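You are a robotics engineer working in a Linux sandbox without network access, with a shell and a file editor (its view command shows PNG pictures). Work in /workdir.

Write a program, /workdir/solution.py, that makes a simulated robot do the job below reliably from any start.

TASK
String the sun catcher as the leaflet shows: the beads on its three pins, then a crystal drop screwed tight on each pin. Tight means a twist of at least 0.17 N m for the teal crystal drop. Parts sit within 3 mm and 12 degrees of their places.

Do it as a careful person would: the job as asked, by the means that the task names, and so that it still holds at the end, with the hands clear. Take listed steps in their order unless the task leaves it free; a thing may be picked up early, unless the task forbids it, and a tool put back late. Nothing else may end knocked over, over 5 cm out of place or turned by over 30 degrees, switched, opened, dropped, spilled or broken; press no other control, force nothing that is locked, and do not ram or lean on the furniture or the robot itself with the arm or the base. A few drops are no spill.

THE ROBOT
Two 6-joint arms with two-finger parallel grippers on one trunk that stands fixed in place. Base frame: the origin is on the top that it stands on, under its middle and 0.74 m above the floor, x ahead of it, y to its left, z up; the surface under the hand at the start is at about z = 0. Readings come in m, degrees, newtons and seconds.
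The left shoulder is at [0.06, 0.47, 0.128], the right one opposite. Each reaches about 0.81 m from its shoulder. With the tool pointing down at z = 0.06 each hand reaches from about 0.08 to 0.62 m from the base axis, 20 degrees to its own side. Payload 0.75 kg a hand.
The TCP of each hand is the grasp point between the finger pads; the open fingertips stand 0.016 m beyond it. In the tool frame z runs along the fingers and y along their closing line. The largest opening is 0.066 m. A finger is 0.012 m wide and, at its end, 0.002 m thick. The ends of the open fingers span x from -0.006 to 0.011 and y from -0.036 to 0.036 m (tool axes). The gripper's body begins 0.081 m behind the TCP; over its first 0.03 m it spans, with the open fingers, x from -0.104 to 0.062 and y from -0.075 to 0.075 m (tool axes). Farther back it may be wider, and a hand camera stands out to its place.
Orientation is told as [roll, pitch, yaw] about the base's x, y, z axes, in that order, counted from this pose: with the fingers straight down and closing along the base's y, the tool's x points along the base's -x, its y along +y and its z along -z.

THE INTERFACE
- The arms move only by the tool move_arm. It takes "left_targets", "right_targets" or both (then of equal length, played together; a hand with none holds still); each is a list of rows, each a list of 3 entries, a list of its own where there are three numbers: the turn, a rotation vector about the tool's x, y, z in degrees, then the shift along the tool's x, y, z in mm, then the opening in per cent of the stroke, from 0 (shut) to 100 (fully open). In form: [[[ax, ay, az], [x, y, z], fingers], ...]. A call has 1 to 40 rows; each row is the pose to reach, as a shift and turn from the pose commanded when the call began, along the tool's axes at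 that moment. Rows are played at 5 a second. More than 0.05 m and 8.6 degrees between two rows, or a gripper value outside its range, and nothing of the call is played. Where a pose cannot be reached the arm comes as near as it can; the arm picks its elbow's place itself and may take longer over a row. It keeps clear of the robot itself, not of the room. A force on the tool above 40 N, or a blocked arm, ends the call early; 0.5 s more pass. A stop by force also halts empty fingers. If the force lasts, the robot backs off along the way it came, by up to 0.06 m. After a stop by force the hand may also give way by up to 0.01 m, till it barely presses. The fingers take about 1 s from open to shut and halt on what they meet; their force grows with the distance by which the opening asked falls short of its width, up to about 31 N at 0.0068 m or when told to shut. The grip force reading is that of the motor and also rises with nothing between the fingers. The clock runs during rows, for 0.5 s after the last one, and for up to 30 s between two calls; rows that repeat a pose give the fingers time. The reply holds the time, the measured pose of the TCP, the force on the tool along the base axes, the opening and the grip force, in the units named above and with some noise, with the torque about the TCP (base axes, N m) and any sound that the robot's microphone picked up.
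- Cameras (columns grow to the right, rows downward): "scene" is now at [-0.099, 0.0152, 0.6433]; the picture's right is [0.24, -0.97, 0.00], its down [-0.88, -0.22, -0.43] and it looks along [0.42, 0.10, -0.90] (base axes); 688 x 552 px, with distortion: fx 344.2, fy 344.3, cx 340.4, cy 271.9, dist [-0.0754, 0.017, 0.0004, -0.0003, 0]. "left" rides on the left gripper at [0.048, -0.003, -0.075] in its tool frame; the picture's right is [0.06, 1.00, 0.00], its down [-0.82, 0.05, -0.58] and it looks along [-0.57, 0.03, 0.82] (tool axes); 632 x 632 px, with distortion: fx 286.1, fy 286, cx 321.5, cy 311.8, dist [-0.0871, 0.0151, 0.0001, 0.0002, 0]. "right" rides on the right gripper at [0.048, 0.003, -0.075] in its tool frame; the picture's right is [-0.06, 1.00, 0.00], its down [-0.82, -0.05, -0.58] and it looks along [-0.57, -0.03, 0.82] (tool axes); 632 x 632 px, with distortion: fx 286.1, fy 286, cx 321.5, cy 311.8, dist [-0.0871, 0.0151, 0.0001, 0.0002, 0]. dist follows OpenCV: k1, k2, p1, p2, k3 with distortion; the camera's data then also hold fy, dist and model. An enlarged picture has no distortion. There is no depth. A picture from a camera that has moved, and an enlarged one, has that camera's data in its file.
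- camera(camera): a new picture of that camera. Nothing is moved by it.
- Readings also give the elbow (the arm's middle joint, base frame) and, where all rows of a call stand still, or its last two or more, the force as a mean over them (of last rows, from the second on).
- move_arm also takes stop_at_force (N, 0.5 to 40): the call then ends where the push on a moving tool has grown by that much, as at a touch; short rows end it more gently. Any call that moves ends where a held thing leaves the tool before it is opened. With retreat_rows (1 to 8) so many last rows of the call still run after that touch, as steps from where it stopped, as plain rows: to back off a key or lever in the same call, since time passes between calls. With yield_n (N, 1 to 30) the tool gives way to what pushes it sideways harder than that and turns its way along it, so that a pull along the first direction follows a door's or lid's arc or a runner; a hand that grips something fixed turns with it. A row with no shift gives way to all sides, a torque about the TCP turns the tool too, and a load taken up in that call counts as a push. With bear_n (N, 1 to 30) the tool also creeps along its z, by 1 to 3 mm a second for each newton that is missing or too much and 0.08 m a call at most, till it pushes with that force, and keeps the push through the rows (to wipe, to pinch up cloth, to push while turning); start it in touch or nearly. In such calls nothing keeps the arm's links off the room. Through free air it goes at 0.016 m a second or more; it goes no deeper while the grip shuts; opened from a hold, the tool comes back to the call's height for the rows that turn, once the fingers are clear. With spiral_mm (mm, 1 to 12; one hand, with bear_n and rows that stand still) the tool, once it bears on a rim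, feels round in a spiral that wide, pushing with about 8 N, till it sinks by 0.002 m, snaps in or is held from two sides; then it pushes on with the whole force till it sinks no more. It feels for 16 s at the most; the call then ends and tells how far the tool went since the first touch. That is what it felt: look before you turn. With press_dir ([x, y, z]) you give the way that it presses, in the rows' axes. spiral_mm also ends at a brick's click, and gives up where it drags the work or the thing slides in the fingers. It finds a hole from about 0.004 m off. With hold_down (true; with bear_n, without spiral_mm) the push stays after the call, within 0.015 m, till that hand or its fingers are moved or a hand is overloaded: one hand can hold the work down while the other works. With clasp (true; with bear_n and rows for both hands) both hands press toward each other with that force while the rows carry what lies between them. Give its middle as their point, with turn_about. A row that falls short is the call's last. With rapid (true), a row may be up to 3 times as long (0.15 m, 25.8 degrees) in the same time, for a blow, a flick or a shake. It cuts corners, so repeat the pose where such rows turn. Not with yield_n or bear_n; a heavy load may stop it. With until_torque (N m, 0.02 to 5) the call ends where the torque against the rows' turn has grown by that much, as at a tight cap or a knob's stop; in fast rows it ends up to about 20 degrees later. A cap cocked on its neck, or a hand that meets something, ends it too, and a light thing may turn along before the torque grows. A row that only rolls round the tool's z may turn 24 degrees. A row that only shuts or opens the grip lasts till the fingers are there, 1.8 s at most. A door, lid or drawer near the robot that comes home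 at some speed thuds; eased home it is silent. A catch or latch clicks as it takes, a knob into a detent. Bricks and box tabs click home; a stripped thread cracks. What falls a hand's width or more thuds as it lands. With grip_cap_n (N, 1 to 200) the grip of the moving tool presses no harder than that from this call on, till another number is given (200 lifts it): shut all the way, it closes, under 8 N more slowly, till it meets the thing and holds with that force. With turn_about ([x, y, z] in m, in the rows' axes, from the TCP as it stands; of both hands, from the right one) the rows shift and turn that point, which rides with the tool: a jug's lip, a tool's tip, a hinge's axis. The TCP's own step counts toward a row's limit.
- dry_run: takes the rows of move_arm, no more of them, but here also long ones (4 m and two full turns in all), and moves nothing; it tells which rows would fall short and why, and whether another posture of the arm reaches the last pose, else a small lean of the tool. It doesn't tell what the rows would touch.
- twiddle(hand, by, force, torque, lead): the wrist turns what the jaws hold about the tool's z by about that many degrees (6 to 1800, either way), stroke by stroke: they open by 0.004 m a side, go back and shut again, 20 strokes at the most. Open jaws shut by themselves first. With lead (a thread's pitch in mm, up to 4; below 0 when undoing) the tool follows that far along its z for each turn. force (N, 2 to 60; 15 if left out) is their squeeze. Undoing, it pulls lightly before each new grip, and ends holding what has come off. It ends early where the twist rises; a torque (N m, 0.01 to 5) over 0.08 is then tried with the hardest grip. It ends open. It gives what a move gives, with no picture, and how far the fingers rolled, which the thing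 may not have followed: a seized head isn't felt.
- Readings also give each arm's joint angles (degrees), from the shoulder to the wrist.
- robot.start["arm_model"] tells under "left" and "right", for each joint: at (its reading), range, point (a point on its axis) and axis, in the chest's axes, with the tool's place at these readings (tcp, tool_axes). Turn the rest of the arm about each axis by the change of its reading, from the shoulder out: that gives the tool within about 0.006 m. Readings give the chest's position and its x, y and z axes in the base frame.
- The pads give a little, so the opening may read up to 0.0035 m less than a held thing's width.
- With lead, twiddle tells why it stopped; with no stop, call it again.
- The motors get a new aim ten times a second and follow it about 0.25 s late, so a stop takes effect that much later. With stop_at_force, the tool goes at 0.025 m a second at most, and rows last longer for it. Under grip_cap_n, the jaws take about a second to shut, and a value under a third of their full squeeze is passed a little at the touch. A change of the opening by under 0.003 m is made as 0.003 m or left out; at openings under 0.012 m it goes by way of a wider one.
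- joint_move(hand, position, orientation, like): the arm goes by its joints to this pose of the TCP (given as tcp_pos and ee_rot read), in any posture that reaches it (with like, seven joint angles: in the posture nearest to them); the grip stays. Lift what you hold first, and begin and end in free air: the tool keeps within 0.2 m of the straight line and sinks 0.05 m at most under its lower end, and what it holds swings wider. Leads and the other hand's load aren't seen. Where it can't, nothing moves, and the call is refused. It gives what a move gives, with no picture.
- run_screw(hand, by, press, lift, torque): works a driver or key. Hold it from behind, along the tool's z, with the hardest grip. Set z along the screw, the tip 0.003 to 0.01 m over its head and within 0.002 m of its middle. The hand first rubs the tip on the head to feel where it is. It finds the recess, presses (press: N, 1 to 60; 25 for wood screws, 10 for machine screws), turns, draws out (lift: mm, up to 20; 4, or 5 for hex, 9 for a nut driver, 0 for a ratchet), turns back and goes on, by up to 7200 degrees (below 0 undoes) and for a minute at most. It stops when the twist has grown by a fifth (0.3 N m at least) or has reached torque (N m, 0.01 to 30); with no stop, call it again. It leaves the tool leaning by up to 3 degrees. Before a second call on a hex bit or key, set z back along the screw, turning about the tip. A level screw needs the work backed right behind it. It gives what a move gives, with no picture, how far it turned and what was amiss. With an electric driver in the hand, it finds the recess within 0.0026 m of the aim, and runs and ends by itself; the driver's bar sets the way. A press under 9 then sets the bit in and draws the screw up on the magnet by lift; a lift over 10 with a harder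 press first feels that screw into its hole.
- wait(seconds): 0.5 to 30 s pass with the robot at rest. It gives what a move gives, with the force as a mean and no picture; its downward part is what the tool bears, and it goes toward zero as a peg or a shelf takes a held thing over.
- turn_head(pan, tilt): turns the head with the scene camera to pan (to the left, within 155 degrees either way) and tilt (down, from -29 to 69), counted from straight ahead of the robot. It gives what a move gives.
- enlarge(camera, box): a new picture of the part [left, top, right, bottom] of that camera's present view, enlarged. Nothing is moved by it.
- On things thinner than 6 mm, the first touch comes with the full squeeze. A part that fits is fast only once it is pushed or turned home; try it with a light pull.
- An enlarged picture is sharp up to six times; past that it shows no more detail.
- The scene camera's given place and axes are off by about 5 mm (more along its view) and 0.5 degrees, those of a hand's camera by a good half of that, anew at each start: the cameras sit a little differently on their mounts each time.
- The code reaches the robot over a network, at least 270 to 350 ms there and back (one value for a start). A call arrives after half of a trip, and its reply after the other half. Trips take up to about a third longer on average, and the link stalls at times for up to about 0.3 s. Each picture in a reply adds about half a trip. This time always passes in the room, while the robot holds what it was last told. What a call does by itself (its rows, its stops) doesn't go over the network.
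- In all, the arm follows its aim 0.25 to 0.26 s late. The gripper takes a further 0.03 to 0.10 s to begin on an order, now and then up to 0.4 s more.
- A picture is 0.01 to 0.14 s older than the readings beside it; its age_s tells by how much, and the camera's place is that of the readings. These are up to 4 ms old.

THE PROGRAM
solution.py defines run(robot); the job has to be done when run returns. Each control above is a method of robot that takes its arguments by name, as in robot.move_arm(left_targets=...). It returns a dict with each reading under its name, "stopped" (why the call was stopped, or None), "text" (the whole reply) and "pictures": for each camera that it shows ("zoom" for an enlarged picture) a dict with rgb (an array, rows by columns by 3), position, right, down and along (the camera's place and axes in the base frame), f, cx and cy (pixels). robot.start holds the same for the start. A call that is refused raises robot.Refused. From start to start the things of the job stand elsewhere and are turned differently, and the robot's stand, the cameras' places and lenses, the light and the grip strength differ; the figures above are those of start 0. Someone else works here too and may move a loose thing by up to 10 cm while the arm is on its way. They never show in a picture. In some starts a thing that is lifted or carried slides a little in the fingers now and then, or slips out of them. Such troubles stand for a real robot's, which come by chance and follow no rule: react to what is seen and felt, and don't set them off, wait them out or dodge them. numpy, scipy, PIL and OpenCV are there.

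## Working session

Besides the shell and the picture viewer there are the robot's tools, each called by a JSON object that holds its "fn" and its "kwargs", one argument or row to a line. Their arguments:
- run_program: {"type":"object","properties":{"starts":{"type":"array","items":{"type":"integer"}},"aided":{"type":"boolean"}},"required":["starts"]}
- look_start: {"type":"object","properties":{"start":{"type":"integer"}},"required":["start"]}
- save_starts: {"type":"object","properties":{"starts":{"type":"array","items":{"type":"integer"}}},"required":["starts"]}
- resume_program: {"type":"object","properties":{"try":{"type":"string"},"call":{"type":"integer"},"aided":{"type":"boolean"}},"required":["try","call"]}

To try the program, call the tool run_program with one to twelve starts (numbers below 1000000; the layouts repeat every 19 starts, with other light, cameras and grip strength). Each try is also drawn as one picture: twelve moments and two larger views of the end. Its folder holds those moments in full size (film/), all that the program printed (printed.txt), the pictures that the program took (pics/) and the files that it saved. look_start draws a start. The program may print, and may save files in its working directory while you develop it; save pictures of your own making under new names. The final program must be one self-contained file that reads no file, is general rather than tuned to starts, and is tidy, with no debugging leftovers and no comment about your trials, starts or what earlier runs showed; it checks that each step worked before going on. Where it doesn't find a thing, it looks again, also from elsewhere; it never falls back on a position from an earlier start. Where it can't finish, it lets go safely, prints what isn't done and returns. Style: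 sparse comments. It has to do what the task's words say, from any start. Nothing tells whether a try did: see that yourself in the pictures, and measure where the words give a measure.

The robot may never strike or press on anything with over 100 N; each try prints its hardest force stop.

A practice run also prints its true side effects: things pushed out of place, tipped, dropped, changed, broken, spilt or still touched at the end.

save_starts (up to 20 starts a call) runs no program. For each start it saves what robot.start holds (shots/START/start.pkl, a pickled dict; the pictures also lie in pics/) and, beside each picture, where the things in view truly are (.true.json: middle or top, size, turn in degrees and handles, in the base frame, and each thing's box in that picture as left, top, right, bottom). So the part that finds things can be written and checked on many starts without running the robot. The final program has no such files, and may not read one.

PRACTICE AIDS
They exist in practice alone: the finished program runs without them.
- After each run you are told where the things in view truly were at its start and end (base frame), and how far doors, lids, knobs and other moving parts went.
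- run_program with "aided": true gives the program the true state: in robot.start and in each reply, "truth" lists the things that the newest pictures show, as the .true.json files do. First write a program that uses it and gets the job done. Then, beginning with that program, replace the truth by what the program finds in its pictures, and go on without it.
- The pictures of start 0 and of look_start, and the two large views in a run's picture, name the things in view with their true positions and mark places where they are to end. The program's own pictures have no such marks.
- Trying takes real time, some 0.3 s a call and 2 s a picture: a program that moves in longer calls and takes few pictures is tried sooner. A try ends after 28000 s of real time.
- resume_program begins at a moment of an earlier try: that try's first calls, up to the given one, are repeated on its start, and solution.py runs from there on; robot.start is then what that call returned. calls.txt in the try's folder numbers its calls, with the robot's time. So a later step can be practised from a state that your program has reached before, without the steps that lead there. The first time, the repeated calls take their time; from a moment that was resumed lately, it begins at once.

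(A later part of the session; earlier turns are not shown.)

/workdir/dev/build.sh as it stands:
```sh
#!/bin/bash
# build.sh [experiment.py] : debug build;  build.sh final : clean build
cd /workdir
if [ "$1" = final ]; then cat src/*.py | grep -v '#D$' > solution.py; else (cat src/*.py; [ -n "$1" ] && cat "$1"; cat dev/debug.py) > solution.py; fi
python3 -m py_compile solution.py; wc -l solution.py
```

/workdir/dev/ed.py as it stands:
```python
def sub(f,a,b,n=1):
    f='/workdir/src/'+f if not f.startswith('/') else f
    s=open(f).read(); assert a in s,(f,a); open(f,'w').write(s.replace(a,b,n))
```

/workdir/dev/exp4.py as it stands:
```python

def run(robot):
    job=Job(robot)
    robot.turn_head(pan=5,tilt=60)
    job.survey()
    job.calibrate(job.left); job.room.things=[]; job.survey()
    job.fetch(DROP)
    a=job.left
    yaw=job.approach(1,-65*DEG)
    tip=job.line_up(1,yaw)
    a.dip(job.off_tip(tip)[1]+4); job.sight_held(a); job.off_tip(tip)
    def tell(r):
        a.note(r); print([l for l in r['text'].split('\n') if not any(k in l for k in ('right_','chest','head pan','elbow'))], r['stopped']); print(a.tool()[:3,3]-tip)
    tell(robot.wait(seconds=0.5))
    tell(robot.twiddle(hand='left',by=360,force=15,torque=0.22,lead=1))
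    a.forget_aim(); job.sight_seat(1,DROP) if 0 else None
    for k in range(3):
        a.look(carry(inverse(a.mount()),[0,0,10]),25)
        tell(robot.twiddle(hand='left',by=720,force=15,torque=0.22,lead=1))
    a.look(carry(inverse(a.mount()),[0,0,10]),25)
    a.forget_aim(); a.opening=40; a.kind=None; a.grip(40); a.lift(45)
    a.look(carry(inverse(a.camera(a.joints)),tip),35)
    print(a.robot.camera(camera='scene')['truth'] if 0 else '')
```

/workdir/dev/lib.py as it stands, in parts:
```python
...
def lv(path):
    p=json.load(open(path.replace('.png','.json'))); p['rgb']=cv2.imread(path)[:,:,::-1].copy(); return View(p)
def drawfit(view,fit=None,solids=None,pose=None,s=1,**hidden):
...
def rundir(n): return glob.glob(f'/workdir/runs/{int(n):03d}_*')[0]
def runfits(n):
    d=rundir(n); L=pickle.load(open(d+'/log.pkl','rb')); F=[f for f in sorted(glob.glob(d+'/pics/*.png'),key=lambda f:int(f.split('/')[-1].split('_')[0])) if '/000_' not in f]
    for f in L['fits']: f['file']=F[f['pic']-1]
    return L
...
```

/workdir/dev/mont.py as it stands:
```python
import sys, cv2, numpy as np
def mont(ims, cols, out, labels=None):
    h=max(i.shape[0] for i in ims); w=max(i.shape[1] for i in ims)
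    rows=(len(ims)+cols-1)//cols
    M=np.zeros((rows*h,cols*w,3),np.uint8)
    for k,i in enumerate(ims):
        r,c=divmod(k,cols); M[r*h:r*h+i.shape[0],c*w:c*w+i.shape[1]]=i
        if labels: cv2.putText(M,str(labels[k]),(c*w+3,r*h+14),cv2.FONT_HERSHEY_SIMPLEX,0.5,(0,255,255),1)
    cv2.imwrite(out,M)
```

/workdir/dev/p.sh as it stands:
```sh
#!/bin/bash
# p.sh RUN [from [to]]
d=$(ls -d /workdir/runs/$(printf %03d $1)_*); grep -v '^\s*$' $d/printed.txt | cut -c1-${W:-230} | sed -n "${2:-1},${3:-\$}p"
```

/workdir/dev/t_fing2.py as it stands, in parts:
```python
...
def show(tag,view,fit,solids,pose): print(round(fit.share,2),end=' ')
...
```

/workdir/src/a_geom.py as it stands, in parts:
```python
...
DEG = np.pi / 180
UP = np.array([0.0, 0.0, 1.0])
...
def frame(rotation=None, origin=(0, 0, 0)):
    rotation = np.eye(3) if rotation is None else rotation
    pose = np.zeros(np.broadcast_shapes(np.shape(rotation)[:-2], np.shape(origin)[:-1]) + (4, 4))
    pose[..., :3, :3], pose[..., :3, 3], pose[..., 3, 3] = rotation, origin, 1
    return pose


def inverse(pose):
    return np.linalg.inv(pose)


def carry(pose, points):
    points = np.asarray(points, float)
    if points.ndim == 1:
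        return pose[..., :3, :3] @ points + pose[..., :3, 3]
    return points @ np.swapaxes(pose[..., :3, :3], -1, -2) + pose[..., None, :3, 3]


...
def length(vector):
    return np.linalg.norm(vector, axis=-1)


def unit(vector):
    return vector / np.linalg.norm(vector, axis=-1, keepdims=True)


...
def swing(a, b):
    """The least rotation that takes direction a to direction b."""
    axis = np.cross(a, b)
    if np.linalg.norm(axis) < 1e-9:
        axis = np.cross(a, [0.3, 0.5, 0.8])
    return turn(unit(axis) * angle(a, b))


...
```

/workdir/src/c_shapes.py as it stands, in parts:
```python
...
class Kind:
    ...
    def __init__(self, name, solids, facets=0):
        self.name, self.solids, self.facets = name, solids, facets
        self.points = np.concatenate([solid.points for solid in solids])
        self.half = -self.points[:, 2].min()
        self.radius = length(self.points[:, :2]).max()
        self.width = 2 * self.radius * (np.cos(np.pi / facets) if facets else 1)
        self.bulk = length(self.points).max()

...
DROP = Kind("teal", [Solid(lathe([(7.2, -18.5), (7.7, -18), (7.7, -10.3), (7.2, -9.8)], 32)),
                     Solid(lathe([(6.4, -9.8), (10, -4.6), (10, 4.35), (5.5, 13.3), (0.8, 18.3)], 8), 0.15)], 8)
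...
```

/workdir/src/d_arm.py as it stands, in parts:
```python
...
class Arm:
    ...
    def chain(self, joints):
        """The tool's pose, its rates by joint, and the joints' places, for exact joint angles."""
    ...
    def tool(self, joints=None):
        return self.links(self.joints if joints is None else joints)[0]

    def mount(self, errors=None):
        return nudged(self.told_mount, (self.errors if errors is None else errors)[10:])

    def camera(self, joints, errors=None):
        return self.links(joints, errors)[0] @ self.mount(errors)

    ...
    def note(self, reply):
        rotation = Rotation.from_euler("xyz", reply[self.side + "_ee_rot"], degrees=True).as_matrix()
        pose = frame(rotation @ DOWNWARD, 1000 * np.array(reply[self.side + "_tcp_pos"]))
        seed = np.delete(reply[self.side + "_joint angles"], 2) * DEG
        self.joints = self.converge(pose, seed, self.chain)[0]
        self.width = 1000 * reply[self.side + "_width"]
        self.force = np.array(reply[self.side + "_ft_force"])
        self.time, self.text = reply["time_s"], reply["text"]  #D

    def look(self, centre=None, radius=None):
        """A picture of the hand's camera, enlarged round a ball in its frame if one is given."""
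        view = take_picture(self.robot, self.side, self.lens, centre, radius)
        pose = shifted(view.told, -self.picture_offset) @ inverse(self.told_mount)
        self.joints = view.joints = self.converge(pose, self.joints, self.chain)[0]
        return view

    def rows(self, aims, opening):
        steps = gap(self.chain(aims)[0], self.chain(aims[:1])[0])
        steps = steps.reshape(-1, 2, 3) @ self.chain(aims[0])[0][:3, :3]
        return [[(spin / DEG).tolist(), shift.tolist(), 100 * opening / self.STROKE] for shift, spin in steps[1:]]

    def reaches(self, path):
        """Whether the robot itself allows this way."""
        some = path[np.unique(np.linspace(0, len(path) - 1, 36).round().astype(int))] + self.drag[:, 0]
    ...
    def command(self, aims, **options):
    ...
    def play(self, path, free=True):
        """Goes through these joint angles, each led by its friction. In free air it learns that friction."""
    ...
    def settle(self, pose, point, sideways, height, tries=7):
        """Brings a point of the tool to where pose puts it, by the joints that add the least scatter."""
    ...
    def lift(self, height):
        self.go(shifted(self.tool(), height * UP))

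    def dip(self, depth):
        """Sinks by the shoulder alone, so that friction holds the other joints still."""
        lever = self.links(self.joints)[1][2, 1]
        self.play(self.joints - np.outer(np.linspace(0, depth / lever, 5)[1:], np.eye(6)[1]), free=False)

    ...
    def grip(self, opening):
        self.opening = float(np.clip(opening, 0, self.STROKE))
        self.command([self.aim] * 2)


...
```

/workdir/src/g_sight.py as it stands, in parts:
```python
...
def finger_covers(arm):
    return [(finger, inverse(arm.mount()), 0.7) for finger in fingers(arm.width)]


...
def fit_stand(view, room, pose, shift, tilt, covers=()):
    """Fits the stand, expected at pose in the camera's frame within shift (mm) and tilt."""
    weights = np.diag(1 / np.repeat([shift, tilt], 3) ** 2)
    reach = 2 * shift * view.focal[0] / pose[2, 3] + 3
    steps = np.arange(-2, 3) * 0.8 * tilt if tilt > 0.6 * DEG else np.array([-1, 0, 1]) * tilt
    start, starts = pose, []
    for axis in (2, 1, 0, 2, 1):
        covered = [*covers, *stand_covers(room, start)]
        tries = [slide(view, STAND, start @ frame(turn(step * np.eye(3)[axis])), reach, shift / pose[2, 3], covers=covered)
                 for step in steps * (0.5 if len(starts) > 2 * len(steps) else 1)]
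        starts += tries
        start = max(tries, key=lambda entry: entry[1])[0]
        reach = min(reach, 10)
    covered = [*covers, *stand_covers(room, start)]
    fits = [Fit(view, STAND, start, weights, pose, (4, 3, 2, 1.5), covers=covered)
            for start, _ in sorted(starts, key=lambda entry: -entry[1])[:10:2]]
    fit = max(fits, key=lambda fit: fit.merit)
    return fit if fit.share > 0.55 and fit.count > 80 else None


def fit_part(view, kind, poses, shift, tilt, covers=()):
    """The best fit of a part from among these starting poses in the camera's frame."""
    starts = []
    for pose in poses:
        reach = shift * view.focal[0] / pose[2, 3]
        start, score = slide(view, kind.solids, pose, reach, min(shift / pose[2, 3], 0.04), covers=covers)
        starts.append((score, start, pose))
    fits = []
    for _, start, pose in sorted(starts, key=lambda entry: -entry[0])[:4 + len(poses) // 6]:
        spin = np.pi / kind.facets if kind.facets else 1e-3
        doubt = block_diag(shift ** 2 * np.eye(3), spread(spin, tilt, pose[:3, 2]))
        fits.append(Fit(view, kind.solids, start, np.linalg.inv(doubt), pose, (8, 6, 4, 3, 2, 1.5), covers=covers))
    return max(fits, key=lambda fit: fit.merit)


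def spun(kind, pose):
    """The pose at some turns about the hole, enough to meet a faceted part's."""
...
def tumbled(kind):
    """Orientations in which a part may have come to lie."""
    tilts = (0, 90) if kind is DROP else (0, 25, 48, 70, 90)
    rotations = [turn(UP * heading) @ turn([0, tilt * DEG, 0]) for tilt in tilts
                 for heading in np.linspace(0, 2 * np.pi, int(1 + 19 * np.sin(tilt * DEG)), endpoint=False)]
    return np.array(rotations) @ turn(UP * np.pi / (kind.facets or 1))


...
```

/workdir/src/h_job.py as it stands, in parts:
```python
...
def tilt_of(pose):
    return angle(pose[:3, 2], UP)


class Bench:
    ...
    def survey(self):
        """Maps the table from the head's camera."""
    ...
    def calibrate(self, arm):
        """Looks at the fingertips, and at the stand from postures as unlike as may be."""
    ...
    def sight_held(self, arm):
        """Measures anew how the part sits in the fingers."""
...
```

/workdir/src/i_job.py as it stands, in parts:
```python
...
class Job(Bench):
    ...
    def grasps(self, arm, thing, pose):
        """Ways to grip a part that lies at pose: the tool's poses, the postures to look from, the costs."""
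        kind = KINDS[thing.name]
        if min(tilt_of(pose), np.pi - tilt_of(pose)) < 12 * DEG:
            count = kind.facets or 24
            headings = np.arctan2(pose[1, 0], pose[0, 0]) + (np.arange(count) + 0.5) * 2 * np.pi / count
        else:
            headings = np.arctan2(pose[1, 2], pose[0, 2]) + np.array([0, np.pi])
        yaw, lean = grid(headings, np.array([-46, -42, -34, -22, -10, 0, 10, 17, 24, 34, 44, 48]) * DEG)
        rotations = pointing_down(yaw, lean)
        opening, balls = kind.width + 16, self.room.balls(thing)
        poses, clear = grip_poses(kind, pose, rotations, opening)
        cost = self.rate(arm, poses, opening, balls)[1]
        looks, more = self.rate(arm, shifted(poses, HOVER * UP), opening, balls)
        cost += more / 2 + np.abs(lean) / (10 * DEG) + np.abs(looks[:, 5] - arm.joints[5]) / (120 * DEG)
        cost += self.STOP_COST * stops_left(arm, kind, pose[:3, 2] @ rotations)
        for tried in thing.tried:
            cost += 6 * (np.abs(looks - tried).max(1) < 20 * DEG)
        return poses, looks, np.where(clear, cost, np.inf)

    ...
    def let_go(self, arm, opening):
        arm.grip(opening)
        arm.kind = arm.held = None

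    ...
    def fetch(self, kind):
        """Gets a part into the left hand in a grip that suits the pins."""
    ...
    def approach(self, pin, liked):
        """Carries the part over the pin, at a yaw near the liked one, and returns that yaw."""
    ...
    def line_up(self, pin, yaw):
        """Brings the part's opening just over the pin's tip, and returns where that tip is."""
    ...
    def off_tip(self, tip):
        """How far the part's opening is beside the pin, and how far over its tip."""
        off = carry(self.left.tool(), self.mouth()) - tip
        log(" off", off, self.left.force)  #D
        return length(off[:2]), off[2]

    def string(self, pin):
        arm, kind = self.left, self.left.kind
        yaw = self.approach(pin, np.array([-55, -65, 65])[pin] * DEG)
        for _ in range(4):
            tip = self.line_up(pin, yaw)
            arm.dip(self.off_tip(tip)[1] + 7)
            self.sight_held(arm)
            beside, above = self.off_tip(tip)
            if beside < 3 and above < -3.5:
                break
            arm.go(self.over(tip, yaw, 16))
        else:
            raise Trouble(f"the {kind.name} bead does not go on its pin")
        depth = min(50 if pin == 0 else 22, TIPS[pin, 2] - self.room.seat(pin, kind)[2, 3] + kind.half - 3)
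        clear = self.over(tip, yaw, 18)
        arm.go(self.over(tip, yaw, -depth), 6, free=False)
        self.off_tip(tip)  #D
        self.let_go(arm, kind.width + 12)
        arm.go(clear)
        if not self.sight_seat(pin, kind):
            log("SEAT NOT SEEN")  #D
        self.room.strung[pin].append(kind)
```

View /workdir/view/a.png

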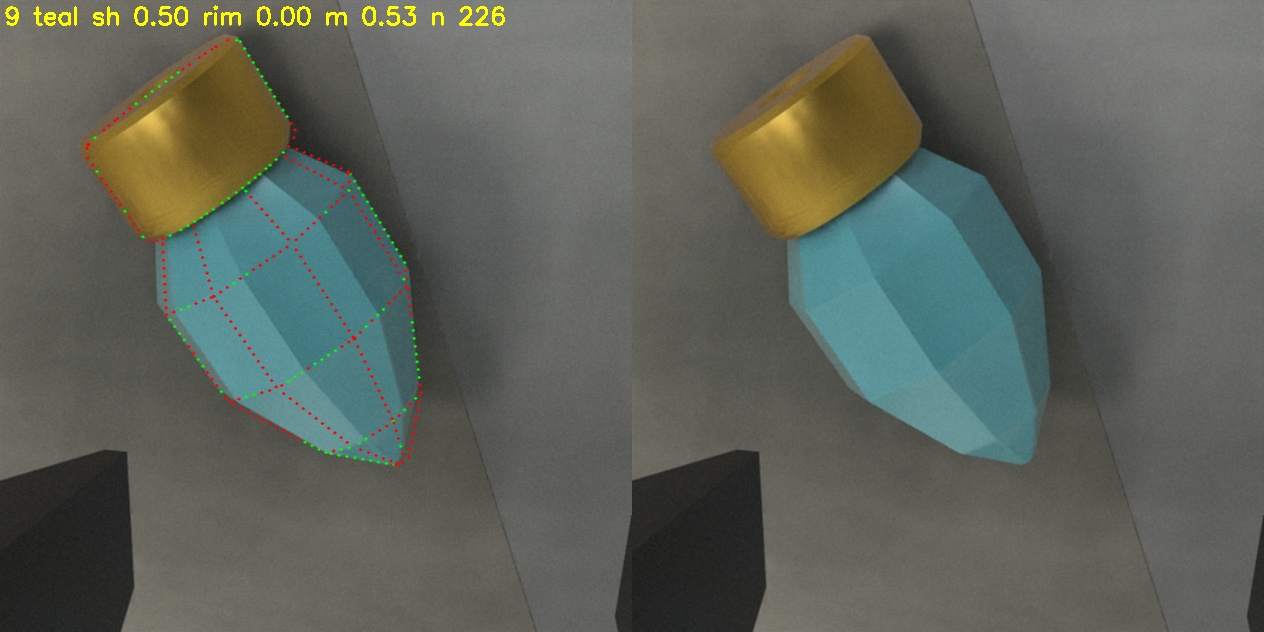

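```bash
cd /workdir; python3 - <<'E'
import sys; sys.path.insert(0,'dev')
from ed import sub
sub('g_sight.py','''    return max(fits, key=lambda fit: fit.merit)


def spun''','''    fit = max(fits, key=lambda fit: fit.merit)
    if kind.facets and len(poses) > 3:
        fits.append(fit_part(view, kind, spun(kind, fit.pose), 2, tilt, covers))
    return max(fits, key=lambda fit: fit.merit)


def spun''')
sub('d_arm.py','''        steps = steps.reshape(-1, 2, 3) @ self.chain(aims[0])[0][:3, :3]
''','''        steps = steps.reshape(-1, 2, 3) @ self.chain(aims[0])[0][:3, :3]
        for before, spin in zip(steps[:, 1], steps[1:, 1]):
            if length(spin - before) > np.pi:
                spin -= 2 * np.pi * unit(spin)
''')
E
cat > dev/t_drop.py <<'E'
from lib import *
import time
L=runfits(10); f=L['fits'][8]; v=lv(f['file']); g=f['guess']
t=time.time(); fit=fit_part(v,DROP,g@frame(tumbled(DROP),[0,0,2]),7,12*DEG); print(fit.share,fit.merit,time.time()-t,(inverse(g)@fit.pose)[:3,2:])
cv2.imwrite('view/a.png',drawfit(v,fit))
E
python3 dev/t_drop.py; dev/build.sh dev/exp4.py
```

```text
0.8761061946902655 1.1406178850804385 1.0957462787628174 [[ 0.98 -4.16]
 [ 0.22 -1.9 ]
 [-0.    0.39]]
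1466 solution.py
```

{"fn": "run_program", "kwargs": {
  "starts": [1],
  "aided": true
}}

```text
start 1: the program ran to its end; ended at 441 s after 95 calls; force stops 0; side effects: none; picture: runs/011_start1/film.png
truly, at the start (base frame, m): gold spacer bead middle [0.134, 0.33, 0.005], turned 146.0 degrees; blue barrel bead middle [0.245, 0.445, 0.01], turned -98.0 degrees; white pearl bead middle [0.35, 0.069, 0.008], turned 117.0 degrees; green faceted bead middle [0.343, 0.362, 0.008], turned 62.0 degrees; gold spacer bead middle [0.085, -0.049, 0.005], turned 123.0 degrees; red round bead middle [0.047, 0.119, 0.009], turned -114.0 degrees; white pearl bead middle [0.21, -0.077, 0.008], turned 59.0 degrees; orange faceted bead middle [0.2, 0.227, 0.01], turned -168.0 degrees; white pearl bead middle [0.331, 0.197, 0.008], turned -52.0 degrees; blue barrel bead middle [0.24, -0.141, 0.01], turned 47.0 degrees; green faceted bead middle [0.286, -0.104, 0.008], turned -169.0 degrees; gold spacer bead middle [0.241, -0.031, 0.005], turned -81.0 degrees; blue barrel bead middle [0.384, 0.145, 0.01], turned -99.0 degrees; white pearl bead middle [0.305, 0.097, 0.008], turned -89.0 degrees; green faceted bead middle [0.225, 0.267, 0.008], turned 73.0 degrees; teal crystal drop middle [0.154, -0.145, 0.01], turned 22.0 degrees
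truly, at the end (base frame, m): gold spacer bead middle [0.134, 0.33, 0.005], turned 146.0 degrees; blue barrel bead middle [0.245, 0.445, 0.01], turned -98.0 degrees; white pearl bead middle [0.35, 0.069, 0.008], turned 117.0 degrees; gold spacer bead middle [0.085, -0.049, 0.005], turned 123.0 degrees; red round bead middle [0.047, 0.119, 0.009], turned -114.0 degrees; white pearl bead middle [0.21, -0.077, 0.008], turned 59.0 degrees; orange faceted bead middle [0.2, 0.227, 0.01], turned -168.0 degrees; blue barrel bead middle [0.24, -0.141, 0.01], turned 47.0 degrees; green faceted bead middle [0.286, -0.104, 0.008], turned -169.0 degrees; gold spacer bead middle [0.241, -0.031, 0.005], turned -81.0 degrees; blue barrel bead middle [0.384, 0.145, 0.01], turned -99.0 degrees; white pearl bead middle [0.305, 0.097, 0.008], turned -89.0 degrees; green faceted bead middle [0.225, 0.267, 0.008], turned 73.0 degrees; teal crystal drop middle [0.154, -0.145, 0.01], turned 22.0 degrees; teal crystal drop middle [0.282, 0.36, 0.01], turned 0.0 degrees; teal crystal drop middle [0.239, 0.166, 0.125], turned 30.0 degrees
```

```bash
cd /workdir; W=900 dev/p.sh 11 10
```

```text
cal left 6 6 [-0.5 -0.1 -0.3  3.  -0.6  3.5 -0.1 -0.4  0.2  0.1] [ 1.3  1.7 -1.9] [ 0.3 -0.1 -0.1] [234.2 104.7] t 57.8
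map [234.2 104.7] teal:285,358 teal:232,369 teal:150,-149 red:303,-373 red:48,118 orange:203,225 orange:186,-311 green:346,358 green:285,-108 green:228,264 green:186,-368 blue:389,141 blue:252,444 blue:241,-145 purple:304,-309 purple:293,-19 purple:247,-312 purple:185,-19 gold:241,-35 gold:137,327 gold:83,-50 white:354,65 white:336,194 white:310,94 white:248,-374 white:212,-80 black:345,235
plan teal [232.2 368.6   8. ] left 0.09 [ 31.  -20.2 144.6  -2.9  56.4   4.5] t 69.6
  # 9 teal sh 0.87 rim 0.00 m 1.14 n 604 [-3.  -2.  -4.3] [ 93.2  22.2 -39.3]
 at [225.3 364.1  10.3] dz 0.39 tilt 90.16
plan teal [225.3 364.1  10.3] left 19.58 [ 14.4   8.6 127.3  14.4  84.2  14.6] t 74.2
  # 10 teal sh 0.93 rim 0.00 m 1.26 n 744 [-0.5 -3.2 -1.5] [ 61.4  72.  -85.1]
 at [225.8 364.5   9.9] dz -0.15 tilt 89.83
plan teal [225.8 364.5   9.9] left 24.22 [ 32.6 -19.9 145.5  -2.9  55.1  41. ] t 80.5
  # 11 teal sh 0.90 rim 0.00 m 1.16 n 638 [-0.1 -3.2 -4.9] [ 24.6 153.3 -24.8]
 at [225.2 364.3  10.2] dz 0.18 tilt 90.11
plan teal [225.2 364.3  10.2] left 19.62 [ 14.3   8.6 127.3  14.4  84.1  14.6] t 85.7
 take True [ 2.   0.2 10.6] t 96.0
  # 12 teal sh 0.80 rim 0.00 m 1.10 n 616 [-0.   0.6  0.8] [-0.2 -0.2 -0. ]
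 held [ 1.1  0.  10.9] [-42.2   0.1] width 18.6
put teal True [130. 240.  10.] 2.48 [102.2   9.2 127.3 -36.6  81.9 144.9]
  # 13 teal sh 0.84 rim 0.00 m 1.11 n 628 [-0.  0. -0.] [-0.2  0.   0. ]
 held [ 1.1  0.  10.9] [-42.1   0. ] width 18.6
 down [0.5 0.1 0.9] 0.13 [-0.7 -1.6  2.9]
plan teal [130.5 240.1  19.4] left 0.2 [ 73.4 -12.2 137.2  -2.9  55.7 121.5] t 115.2
  # 14 teal sh 1.00 rim 0.00 m 1.23 n 671 [  0.7   0.6 -13.4] [  2.2 -86.7 122.9]
 at [131.8 241.7  19.2] dz 0.75 tilt 0.45
plan teal [131.8 241.7  19.2] left 0.0 [ 73.  -12.4 137.4  -2.9  55.6 121.1] t 119.7
 take True [-0.1  0.2  7.4] t 126.2
  # 15 teal sh 0.94 rim 0.00 m 1.20 n 650 [ 0.1 -0.2  0.3] [  0.2  26.4 -36.7]
 held [-0.1  0.1  7.7] [-0.6  0.6] width 18.6
approach 1 -70.0 0.17 t 129.6
  # 16 teal sh 0.89 rim 0.00 m 1.12 n 616 [-0.  -0.   0.1] [0.1 0.  0.1]
 held [-0.2  0.1  7.8] [-0.7  0.6] width 18.6
  # 17 stand sh 0.87 rim 0.00 m 0.84 n 218 [-0.3  0.9  0.4] [ 0.2 -0.3 -0.1]
 tip [235.6 158.6 112.4] [ 0.6 -0.8  0.2]
  # 18 teal sh 0.87 rim 0.00 m 1.13 n 632 [-0.  -0.  -0.1] [-0. -0.  0.]
 held [-0.1  0.   7.8] [-0.6  0.6] width 18.6
 settled True [-0.1 -0.6  3.6] t 147.7 [0.1 0.6 0.3]
 off [-0.1 -0.6  3.6] [0.1 0.6 0.3]
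  # 19 teal sh 0.86 rim 0.00 m 1.13 n 615 [-0.  -0.1 -0. ] [-1.2  0.   0.4]
 held [0.1 0.  7.8] [0.5 0.3] width 18.6
 off [-0.3  1.2 -3.6] [-0.7  1.3  2.4]
['time_s: 151.6', 'left_tcp_pos: [0.2407, 0.1646, 0.1354]', 'left_ee_rot: [2.8, 1.9, -74.7]', 'left_ft_force: [-0.8, 1.8, 2.8]', 'left_mean force: [-0.78, 1.23, 2.79]', 'left_moment: [0.14, 0.07, -0.01]', 'left_width: 0.0186', 'left_gripper_force: 24.9', 'left_joint angles: [61.2, 2.5, 0.0, 105.0, -3.3, 73.7, -12.7]'] None
[-0.   0.9 22.8]
['time_s: 230.5', 'left_tcp_pos: [0.2411, 0.1651, 0.1244]', 'left_ee_rot: [-0.4, 3.7, -144.4]', 'left_ft_force: [0.4, -2.6, 1.3]', 'left_mean force: [0.7, -1.8, 1.25]', 'left_moment: [0.07, 0.07, 0.09]', 'left_width: 0.0659', 'left_gripper_force: 0.0', 'left_joint angles: [61.4, 2.9, 0.0, 106.7, -3.9, 71.2, -81.8]', 'fingers rolled: 360.0', 'strokes: 6'] None
[ 0.5  1.5 11.7]
['time_s: 300.2', 'left_tcp_pos: [0.2412, 0.1644, 0.1174]', 'left_ee_rot: [-4.7, -1.3, 121.2]', 'left_ft_force: [0.1, -0.2, 1.3]', 'left_mean force: [0.38, -0.12, 1.2]', 'left_moment: [0.02, 0.02, -0.01]', 'left_width: 0.0659', 'left_gripper_force: 0.0', 'left_joint angles: [61.9, 3.9, 0.0, 107.0, -4.9, 70.7, -175.3]', 'fingers rolled: 431.0', 'strokes: 4'] None
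[0.5 1.  4.5]
['time_s: 376.9', 'left_tcp_pos: [0.2427, 0.1657, 0.1111]', 'left_ee_rot: [-4.7, -1.5, 123.4]', 'left_ft_force: [-1.6, 1.3, 0.2]', 'left_mean force: [-1.28, 0.83, 0.44]', 'left_moment: [-0.05, -0.08, 0.05]', 'left_width: 0.0655', 'left_gripper_force: 0.0', 'left_joint angles: [61.6, 4.5, 0.0, 107.5, -4.8, 70.0, -173.4]', 'fingers rolled: 283.0', 'strokes: 5'] None
[ 2.1  2.2 -1.7]
['time_s: 438.6', 'left_tcp_pos: [0.2426, 0.1677, 0.1054]', 'left_ee_rot: [-5.8, -2.0, 125.0]', 'left_ft_force: [-0.3, 0.2, 0.0]', 'left_mean force: [-0.07, 0.93, -0.79]', 'left_moment: [-0.08, 0.0, 0.04]', 'left_width: 0.0629', 'left_gripper_force: 0.0', 'left_joint angles: [62.0, 5.1, 0.0, 108.0, -5.9, 69.6, -171.0]', 'fingers rolled: 302.0', 'strokes: 6'] None
[ 1.9  4.4 -7.6]
Traceback (most recent call last):
  File "solution.py", line 1463, in run
    try: _run(robot)
         ~~~~^^^^^^^
  File "solution.py", line 1435, in run
    a.forget_aim(); a.opening=40; a.kind=None; a.grip(40); a.lift(45)
                                                           ~~~~~~^^^^
  File "solution.py", line 586, in lift
    self.go(shifted(self.tool(), height * UP))
    ~~~~~~~^^^^^^^^^^^^^^^^^^^^^^^^^^^^^^^^^^^
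  File "solution.py", line 564, in go
    raise Trouble(f"a pose is out of the {self.side} arm's reach")
<run_path>.Trouble: a pose is out of the left arm's reach
```

```bash
cd /workdir; python3 - <<'E'
import sys; sys.path.insert(0,'dev')
from lib import *
d=rundir(11); F=sorted(glob.glob(d+'/pics/*.png'))[-4:]
mont([cv2.resize(cv2.imread(f),(400,400),interpolation=cv2.INTER_AREA) for f in [d+'/fit012.jpg',d+'/fit014.jpg',d+'/fit017.jpg',d+'/fit019.jpg']+F],4,'view/a.png')
E
tail -12 runs/011_start1/calls.txt
```

```text
84 149.7 s move_arm
85 150.0 s enlarge
86 151.6 s wait
87 230.5 s twiddle
88 230.8 s enlarge
89 300.2 s twiddle
90 300.5 s enlarge
91 376.9 s twiddle
92 377.3 s enlarge
93 438.6 s twiddle
94 438.9 s enlarge
95 440.7 s move_arm
```

View /workdir/view/a.png

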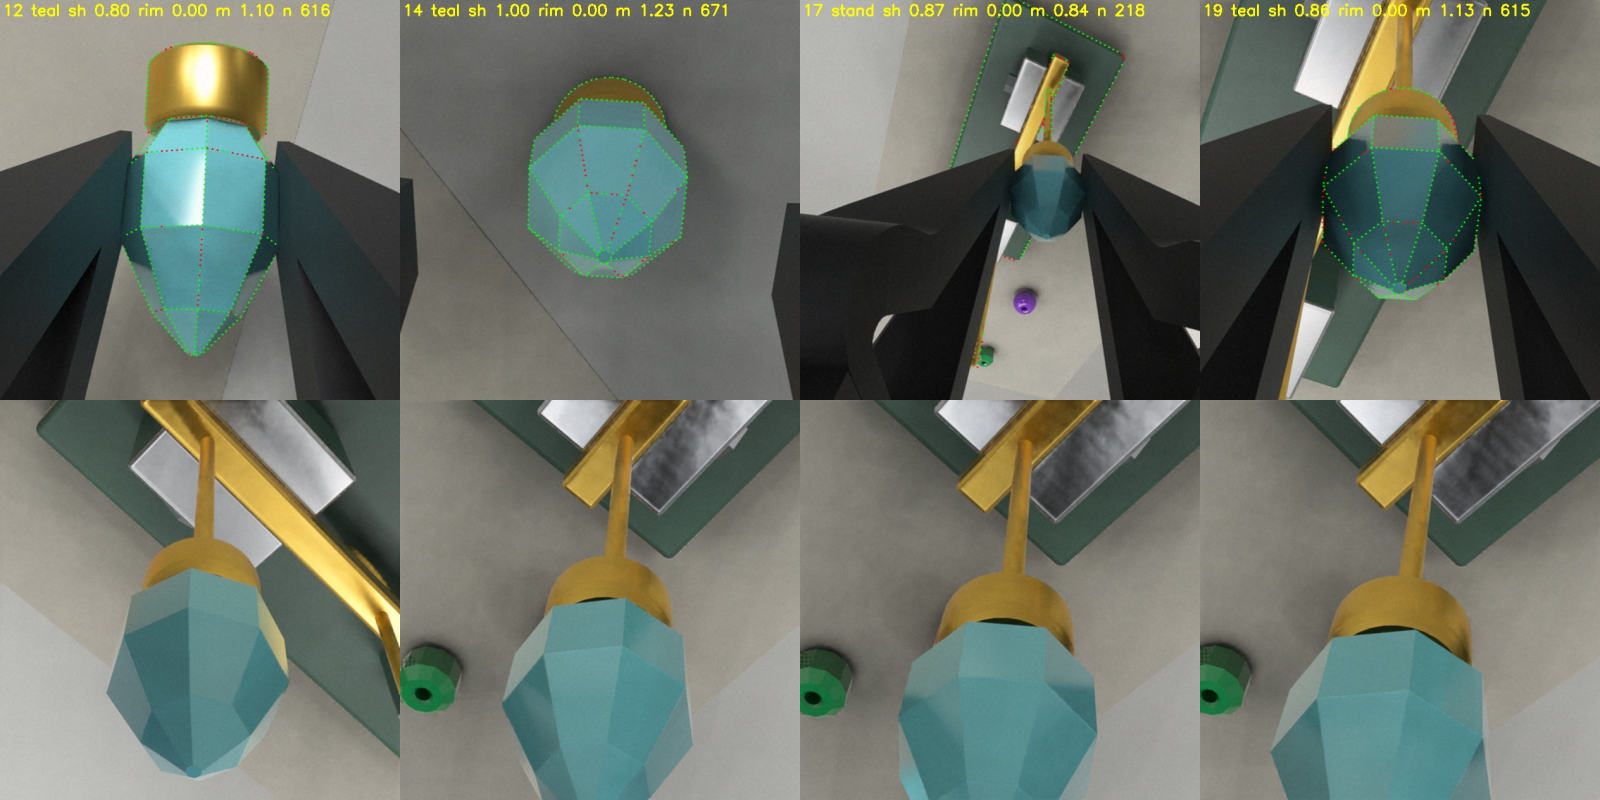

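```bash
cd /workdir
python3 - <<'E'
import sys; sys.path.insert(0,'dev')
from ed import sub
sub('c_shapes.py','''        self.radius = length(self.points[:, :2]).max()
        self.width = 2 * self.radius * (np.cos(np.pi / facets) if facets else 1)
''','''        self.width = 2 * length(self.points[:, :2]).max()
''')
sub('i_job.py','''            count = kind.facets or 24
            headings = np.arctan2(pose[1, 0], pose[0, 0]) + (np.arange(count) + 0.5) * 2 * np.pi / count
''','''            headings = np.arange(24) * 15 * DEG
''')
sub('i_job.py','np.array([-55, -65, 65])[pin] * DEG','np.array([-55, 55, -55])[pin] * DEG')
sub('d_arm.py','''        self.force = np.array(reply[self.side + "_ft_force"])
''','''        self.force = np.array(reply[self.side + "_ft_force"])
        self.twist = reply[self.side + "_moment"][2]
''')
E
cat > dev/exp4.py <<'E'

def run(robot):
    job=Job(robot)
    robot.turn_head(pan=5,tilt=60)
    job.survey()
    job.calibrate(job.left); job.room.things=[]; job.survey()
    job.fetch(DROP)
    a=job.left
    yaw=job.approach(1,70*DEG)
    tip=job.line_up(1,yaw)
    a.dip(job.off_tip(tip)[1]+6); job.sight_held(a); job.off_tip(tip)
    R=np.eye(6)[5]
    def roll(d,step=8):
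        n=int(np.ceil(abs(d)/step)); a.command(a.aim+np.outer(np.r_[np.arange(1,n+1)/n,1,1],R)*d*DEG)
        lag=(a.joints-a.aim)[5]/DEG
        extra=[l for l in a.text.split('\n') if 'sound' in l or 'heard' in l]
        print('q%.0f lag %.2f M %.2f z %.1f F %.1f'%(a.joints[5]/DEG,lag,a.twist,(a.tool()[:3,3]-tip)[2],a.force[2]),*extra,end=' | ')
        return lag
    tight=False
    for stroke in range(6):
        while a.joints[5]>-140*DEG and not tight:
            tight=roll(-16)>1.2
        print(); job.sight_held(a); job.off_tip(tip)
        if tight: break
        a.grip(32); a.aim=a.joints+a.drag[:,0] if 0 else a.aim
        held=a.held; g=inverse(a.mount())@held; v=a.look(g[:3,3],25); f=fit_part(v,DROP,spun(DROP,g),4,6*DEG,finger_covers(a)); show('free',v,f,DROP.solids,g)
        P=a.camera(v.joints)@f.pose; print('free',carry(P,-18.5*UP)-tip,tilt_of(P)/DEG)
        a.play(a.joints+np.outer(np.linspace(0,1,30)[1:],R)*(145*DEG-a.joints[5]))
        T=a.tool(); ok=a.settle(frame(swing(T[:3,2],-UP)@T[:3,:3],P[:3,3]+7*UP),np.array([0,0,7.]),0.6,1)
        a.held=inverse(a.tool())@P; a.grip(0); print('regrip',ok,a.held[:3,3],a.width)
    for k in range(14): roll(-1.5,0.75)
    print(); job.sight_held(a); job.off_tip(tip)
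    for k in range(2): roll(1,1)
    job.let_go(a,40); a.lift(45)
    a.look(carry(inverse(a.camera(a.joints)),tip),35)
E
dev/build.sh dev/exp4.py
```

```text
1477 solution.py
```

{"fn": "run_program", "kwargs": {
  "starts": [1]
}}

```text
start 1: the program ran to its end; ended at 508 s after 282 calls; force stops 0; side effects: none; picture: runs/012_start1/film.png
truly, at the start (base frame, m): gold spacer bead middle [0.134, 0.33, 0.005], turned 146.0 degrees; blue barrel bead middle [0.245, 0.445, 0.01], turned -98.0 degrees; white pearl bead middle [0.35, 0.069, 0.008], turned 117.0 degrees; green faceted bead middle [0.343, 0.362, 0.008], turned 62.0 degrees; gold spacer bead middle [0.085, -0.049, 0.005], turned 123.0 degrees; red round bead middle [0.047, 0.119, 0.009], turned -114.0 degrees; white pearl bead middle [0.21, -0.077, 0.008], turned 59.0 degrees; orange faceted bead middle [0.2, 0.227, 0.01], turned -168.0 degrees; white pearl bead middle [0.331, 0.197, 0.008], turned -52.0 degrees; blue barrel bead middle [0.24, -0.141, 0.01], turned 47.0 degrees; green faceted bead middle [0.286, -0.104, 0.008], turned -169.0 degrees; gold spacer bead middle [0.241, -0.031, 0.005], turned -81.0 degrees; blue barrel bead middle [0.384, 0.145, 0.01], turned -99.0 degrees; white pearl bead middle [0.305, 0.097, 0.008], turned -89.0 degrees; green faceted bead middle [0.225, 0.267, 0.008], turned 73.0 degrees; teal crystal drop middle [0.154, -0.145, 0.01], turned 22.0 degrees
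truly, at the end (base frame, m): gold spacer bead middle [0.134, 0.33, 0.005], turned 146.0 degrees; blue barrel bead middle [0.245, 0.445, 0.01], turned -98.0 degrees; white pearl bead middle [0.35, 0.069, 0.008], turned 117.0 degrees; green faceted bead middle [0.343, 0.362, 0.008], turned 62.0 degrees; gold spacer bead middle [0.085, -0.049, 0.005], turned 123.0 degrees; red round bead middle [0.047, 0.119, 0.009], turned -114.0 degrees; white pearl bead middle [0.21, -0.077, 0.008], turned 59.0 degrees; orange faceted bead middle [0.2, 0.227, 0.01], turned -168.0 degrees; white pearl bead middle [0.331, 0.197, 0.008], turned -52.0 degrees; blue barrel bead middle [0.24, -0.141, 0.01], turned 47.0 degrees; green faceted bead middle [0.286, -0.104, 0.008], turned -169.0 degrees; gold spacer bead middle [0.241, -0.031, 0.005], turned -81.0 degrees; blue barrel bead middle [0.384, 0.145, 0.01], turned -99.0 degrees; white pearl bead middle [0.305, 0.097, 0.008], turned -89.0 degrees; green faceted bead middle [0.225, 0.267, 0.008], turned 73.0 degrees; teal crystal drop middle [0.154, -0.145, 0.01], turned 22.0 degrees
```

```bash
cd /workdir; W=1200 dev/p.sh 12 | sed -n '/^approach/,$p'
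```

```text
approach 1 70.0 0.0 t 160.3
  # 18 teal sh 0.98 rim 0.00 m 1.25 n 653 [ 0. -0.  0.] [0.  0.1 0. ]
 held [ 0.1 -0.   7.6] [-1.   0.5] width 18.4
  # 19 stand sh 0.84 rim 0.00 m 0.78 n 351 [ 0.2  0.2 -0.6] [0.3 0.1 0.1]
 tip [234.9 160.3 112.4] [0.3 0.3 0.2]
  # 20 teal sh 0.96 rim 0.00 m 1.24 n 645 [ 0. -0. -0.] [-0.  0.  0.]
 held [0.1 0.  7.6] [-1.   0.4] width 18.4
 settled True [-0.1 -0.2  3.6] t 175.1 [-0.1 -0.3  0.6]
 off [-0.1 -0.2  3.6] [-0.1 -0.3  0.6]
  # 21 teal sh 0.94 rim 0.00 m 1.22 n 647 [ 0.  -0.1  0.1] [  1.8  25.8 -36.5]
 held [0.1 0.  7.7] [-2.2  1.8] width 18.6
 off [-0.1  0.  -3.9] [-3.2  3.4  0.2]
q111 lag 0.38 M 0.07 z 22.3 F 2.2 | q96 lag 0.87 M 0.07 z 22.2 F 2.9 | q79 lag 0.52 M 0.07 z 22.2 F 1.7 | q63 lag 0.67 M 0.10 z 22.2 F 1.9 | q47 lag 0.50 M 0.11 z 22.1 F -1.6 | q31 lag 0.54 M 0.09 z 22.1 F 1.1 | q15 lag 0.64 M 0.11 z 22.1 F 2.5 | q-1 lag 0.50 M 0.06 z 22.0 F 0.8 | q-17 lag 0.58 M 0.02 z 22.0 F 0.1 | q-33 lag 0.75 M 0.09 z 22.0 F 2.0 | q-49 lag 0.67 M 0.08 z 22.0 F 1.1 | q-65 lag 0.76 M 0.10 z 22.0 F -0.2 | q-81 lag 0.60 M 0.06 z 22.0 F 3.3 | q-97 lag 0.69 M 0.08 z 21.8 F 2.0 | q-113 lag 0.55 M 0.05 z 21.8 F -0.1 | q-129 lag 0.66 M 0.10 z 21.7 F -0.1 | q-145 lag 0.53 M 0.11 z 21.7 F -0.9 | 
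  # 22 teal sh 0.94 rim 0.00 m 1.19 n 640 [-0.2  0.1 -0.1] [0.2 1.6 4.2]
 held [ 0.  -0.2  7.5] [-2.6 -2.1] width 18.4
 off [-0.5 -0.4 -4.4] [-3.   2.6 -0.9]
  # 23 free sh 0.96 rim 0.00 m 1.23 n 654 [0.  0.1 0.2] [ -1.9  27.4 -35.7]
free [-0.5 -0.4 -4.4] 0.4596321846637762
regrip True [-0.  -0.1  6.7] 18.599999999999998
q129 lag 0.64 M 0.05 z 20.8 F 0.0 | q114 lag 0.88 M 0.08 z 20.8 F 0.6 | q97 lag 0.61 M 0.09 z 20.8 F 0.2 | q81 lag 0.74 M 0.09 z 20.8 F -0.1 | q65 lag 0.65 M 0.09 z 20.7 F 0.5 | q49 lag 0.77 M 0.11 z 20.7 F -0.5 | q33 lag 0.60 M 0.02 z 20.7 F -0.6 | q17 lag 0.56 M 0.08 z 20.7 F -0.4 | q1 lag 0.52 M 0.11 z 20.7 F -0.7 | q-15 lag 0.71 M 0.10 z 20.6 F -0.1 | q-31 lag 0.80 M 0.10 z 20.6 F -0.2 | q-47 lag 0.74 M 0.08 z 20.6 F 0.6 | q-63 lag 0.66 M 0.10 z 20.6 F 2.0 | q-79 lag 0.63 M 0.10 z 20.6 F 0.0 | q-95 lag 0.52 M 0.05 z 20.5 F 0.5 | q-111 lag 0.79 M 0.11 z 20.5 F 0.3 | q-127 lag 0.47 M 0.07 z 20.5 F -0.2 | q-143 lag 0.66 M 0.09 z 20.5 F 0.6 | 
  # 24 teal sh 0.87 rim 0.00 m 1.10 n 652 [ 0.  -0.   0.2] [ -0.2  26.9 -36. ]
 held [-0.1 -0.1  6.8] [-0.5 -0.4] width 18.6
 off [-0.3 -0.3 -4.7] [-1.4  1.7  0.6]
  # 25 free sh 0.80 rim 0.00 m 1.05 n 677 [ 0.  -0.1  0.3] [ 0.1  0.1 -0.1]
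free [-0.4 -0.3 -4.8] 0.5362142203143282
regrip True [-0.5 -0.3  7.4] 18.599999999999998
q130 lag 1.10 M 0.13 z 21.1 F 0.3 | q114 lag 0.80 M 0.11 z 21.1 F -0.3 | q98 lag 0.72 M 0.05 z 21.1 F -0.8 | q82 lag 0.76 M 0.07 z 21.1 F 0.7 | q65 lag 0.59 M 0.04 z 21.1 F 0.9 | q50 lag 0.74 M 0.07 z 21.0 F 1.4 | q34 lag 1.08 M 0.07 z 21.0 F 0.5 | q17 lag 0.53 M 0.09 z 21.0 F 0.5 | q2 lag 0.69 M 0.06 z 21.0 F 0.0 | q-14 lag 1.07 M 0.10 z 21.0 F -0.6 | q-31 lag 0.32 M 0.01 z 21.0 F 0.2 | q-46 lag 0.63 M 0.04 z 20.9 F -0.4 | q-62 lag 0.66 M 0.09 z 20.9 F -0.3 | q-79 lag 0.46 M 0.05 z 20.9 F 0.3 | q-94 lag 0.95 M 0.11 z 20.9 F -0.7 | q-110 lag 0.65 M 0.13 z 20.9 F -1.1 | q-126 lag 0.71 M 0.07 z 20.8 F 0.7 | q-142 lag 0.70 M 0.10 z 20.8 F 1.0 | 
  # 26 teal sh 0.91 rim 0.00 m 1.18 n 634 [ 0.2 -0.1 -0.1] [0.2 0.9 0.7]
 held [-0.3 -0.1  7.4] [-0.7 -0.5] width 18.6
 off [-0.2 -0.3 -5.2] [ 0.8 -1.8  1. ]
  # 27 free sh 0.96 rim 0.00 m 1.20 n 672 [ 0.1 -0.   0. ] [ -0.5  26.3 -36.6]
free [-0.6 -0.3 -5.3] 0.5155464175141421
regrip True [-0.3  0.5  7.7] 18.599999999999998
q130 lag 0.73 M 0.15 z 20.8 F 0.5 | q113 lag 0.64 M 0.09 z 20.8 F 0.1 | q98 lag 0.88 M 0.13 z 20.8 F 2.7 | q81 lag 0.56 M 0.10 z 20.7 F 1.6 | q65 lag 0.67 M 0.08 z 20.7 F 0.3 | q49 lag 0.65 M 0.12 z 20.7 F 2.2 | q34 lag 0.92 M 0.13 z 20.7 F 1.5 | q18 lag 0.70 M 0.07 z 20.7 F 0.2 | q1 lag 0.65 M 0.12 z 20.6 F 2.1 | q-15 lag 0.66 M 0.08 z 20.6 F 0.2 | q-30 lag 0.82 M 0.08 z 20.6 F -0.5 | q-47 lag 0.63 M 0.09 z 20.6 F -0.2 | q-62 lag 0.73 M 0.09 z 20.6 F -0.2 | q-79 lag 0.52 M 0.08 z 20.6 F 2.5 | q-94 lag 0.70 M 0.10 z 20.5 F -0.9 | q-110 lag 0.79 M 0.08 z 20.5 F 0.3 | q-126 lag 0.78 M 0.11 z 20.5 F 0.1 | q-142 lag 0.82 M 0.08 z 20.5 F -0.1 | 
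  # 28 teal sh 0.95 rim 0.00 m 1.20 n 658 [-0.5  0.1 -0.1] [0.2 0.7 0.8]
 held [-0.3 -0.1  7.5] [-0.7 -0.4] width 18.6
 off [-0.5 -0.2 -5.6] [ 0.6 -1.  -0.1]
  # 29 free sh 0.97 rim 0.00 m 1.24 n 678 [-0.1  0.1  0.1] [-0.   0.1 -0.3]
free [-0.5 -0.1 -5.6] 0.48564251786869833
regrip True [-0.1  0.4  7.6] 18.599999999999998
q130 lag 0.92 M 0.10 z 20.5 F 2.3 | q114 lag 0.69 M 0.10 z 20.5 F 0.5 | q98 lag 0.75 M 0.12 z 20.5 F -0.1 | q82 lag 0.81 M 0.08 z 20.5 F -0.2 | q66 lag 0.66 M 0.07 z 20.4 F 0.2 | q49 lag 0.47 M 0.07 z 20.4 F 0.2 | q34 lag 0.76 M 0.09 z 20.4 F -0.7 | q18 lag 0.67 M 0.08 z 20.6 F 1.5 | q2 lag 0.68 M 0.11 z 20.5 F -0.1 | q-15 lag 0.47 M 0.08 z 20.5 F -0.7 | q-30 lag 0.66 M 0.06 z 20.5 F 0.3 | q-46 lag 0.91 M 0.09 z 20.3 F -0.1 | q-63 lag 0.54 M 0.08 z 20.3 F -1.0 | q-78 lag 0.73 M 0.12 z 20.3 F -0.1 | q-94 lag 0.63 M 0.07 z 20.2 F -0.4 | q-110 lag 0.76 M 0.07 z 20.2 F 0.6 | q-126 lag 0.75 M 0.10 z 20.3 F 0.2 | q-143 lag 0.50 M 0.06 z 20.3 F -0.7 | 
  # 30 teal sh 0.84 rim 0.00 m 1.07 n 644 [-0.4 -0.4 -0.3] [0.1 0.7 1. ]
 held [ 0.3 -0.1  7.6] [-0.8 -0.5] width 18.6
 off [-0.2 -0.3 -5.9] [-1.1 -0.3 -0.7]
  # 31 free sh 0.84 rim 0.00 m 1.08 n 677 [0.  0.  0.2] [ 0.1 -0.   0. ]
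free [-0.4 -0.3 -6. ] 0.5071563853457421
regrip True [ 0.5 -0.   7.5] 18.599999999999998
q130 lag 0.72 M 0.07 z 20.2 F 0.6 | q113 lag 0.57 M 0.10 z 20.2 F -0.1 | q98 lag 0.85 M 0.07 z 20.3 F -0.8 | q82 lag 0.83 M 0.08 z 20.3 F -0.8 | q66 lag 0.83 M 0.06 z 20.3 F -0.4 | q50 lag 0.83 M 0.10 z 20.0 F -0.3 | q33 lag 0.47 M 0.11 z 20.0 F -0.6 | q18 lag 0.86 M 0.08 z 20.0 F -0.6 | q1 lag 0.48 M 0.10 z 19.9 F 0.5 | q-14 lag 0.84 M 0.09 z 20.1 F -0.4 | q-31 lag 0.57 M 0.02 z 20.1 F -0.2 | q-46 lag 0.65 M 0.05 z 20.1 F -0.8 | q-63 lag 0.38 M 0.05 z 20.0 F -0.8 | q-78 lag 0.87 M 0.06 z 20.0 F 0.1 | q-95 lag 0.51 M 0.08 z 20.0 F 0.5 | q-110 lag 0.64 M 0.07 z 20.0 F 0.0 | q-126 lag 0.85 M 0.09 z 20.1 F 1.2 | q-143 lag 0.42 M 0.02 z 20.1 F -0.8 | 
  # 32 teal sh 0.95 rim 0.00 m 1.20 n 632 [-0.1 -0.1  0.2] [-0.   0.7  1.1]
 held [ 0.4 -0.1  7.7] [-0.8 -0.6] width 18.6
 off [-0.5 -0.3 -6.4] [-1.7  0.5 -0.8]
  # 33 free sh 0.99 rim 0.00 m 1.25 n 660 [0.  0.  0.1] [ 0. -0. -0.]
free [-0.6 -0.3 -6.5] 0.47782385576415093
regrip True [ 0.1 -0.4  6.2] 18.599999999999998
q144 lag 0.62 M 0.09 z 18.2 F 0.4 | q143 lag 0.64 M 0.09 z 18.2 F 0.0 | q141 lag 0.75 M 0.06 z 18.2 F 0.0 | q140 lag 0.88 M 0.11 z 18.2 F -0.1 | q138 lag 0.91 M 0.12 z 18.2 F 0.3 | q137 lag 0.68 M 0.08 z 18.2 F 0.1 | q135 lag 0.56 M 0.08 z 18.2 F 0.5 | q134 lag 0.64 M 0.09 z 18.1 F -0.7 | q132 lag 0.51 M 0.09 z 18.2 F 0.3 | q131 lag 0.78 M 0.11 z 18.2 F -0.8 | q129 lag 0.82 M 0.10 z 18.2 F 0.6 | q128 lag 0.86 M 0.10 z 18.1 F 0.5 | q126 lag 0.55 M 0.11 z 18.1 F 0.9 | q125 lag 0.85 M 0.08 z 18.4 F -0.3 | 
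  # 34 teal sh 0.94 rim 0.00 m 1.21 n 701 [ 0.4 -0.2 -0.3] [ 0.   0.7 -0.1]
 held [ 0.4 -0.1  6. ] [-1.   0.3] width 18.6
 off [-0.3 -0.1 -6.4] [-0.2  0.5 -0.3]
q125 lag 0.15 M -0.05 z 18.4 F -0.2 | q126 lag 0.04 M -0.09 z 18.4 F -0.1 |                                                                                                                                                                                                                                                                                                                                                                                                                                                                                                                                                                                                                                                                                                                                                                                                                                                                                                                                                                                                                                                                                                                                                                     
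```

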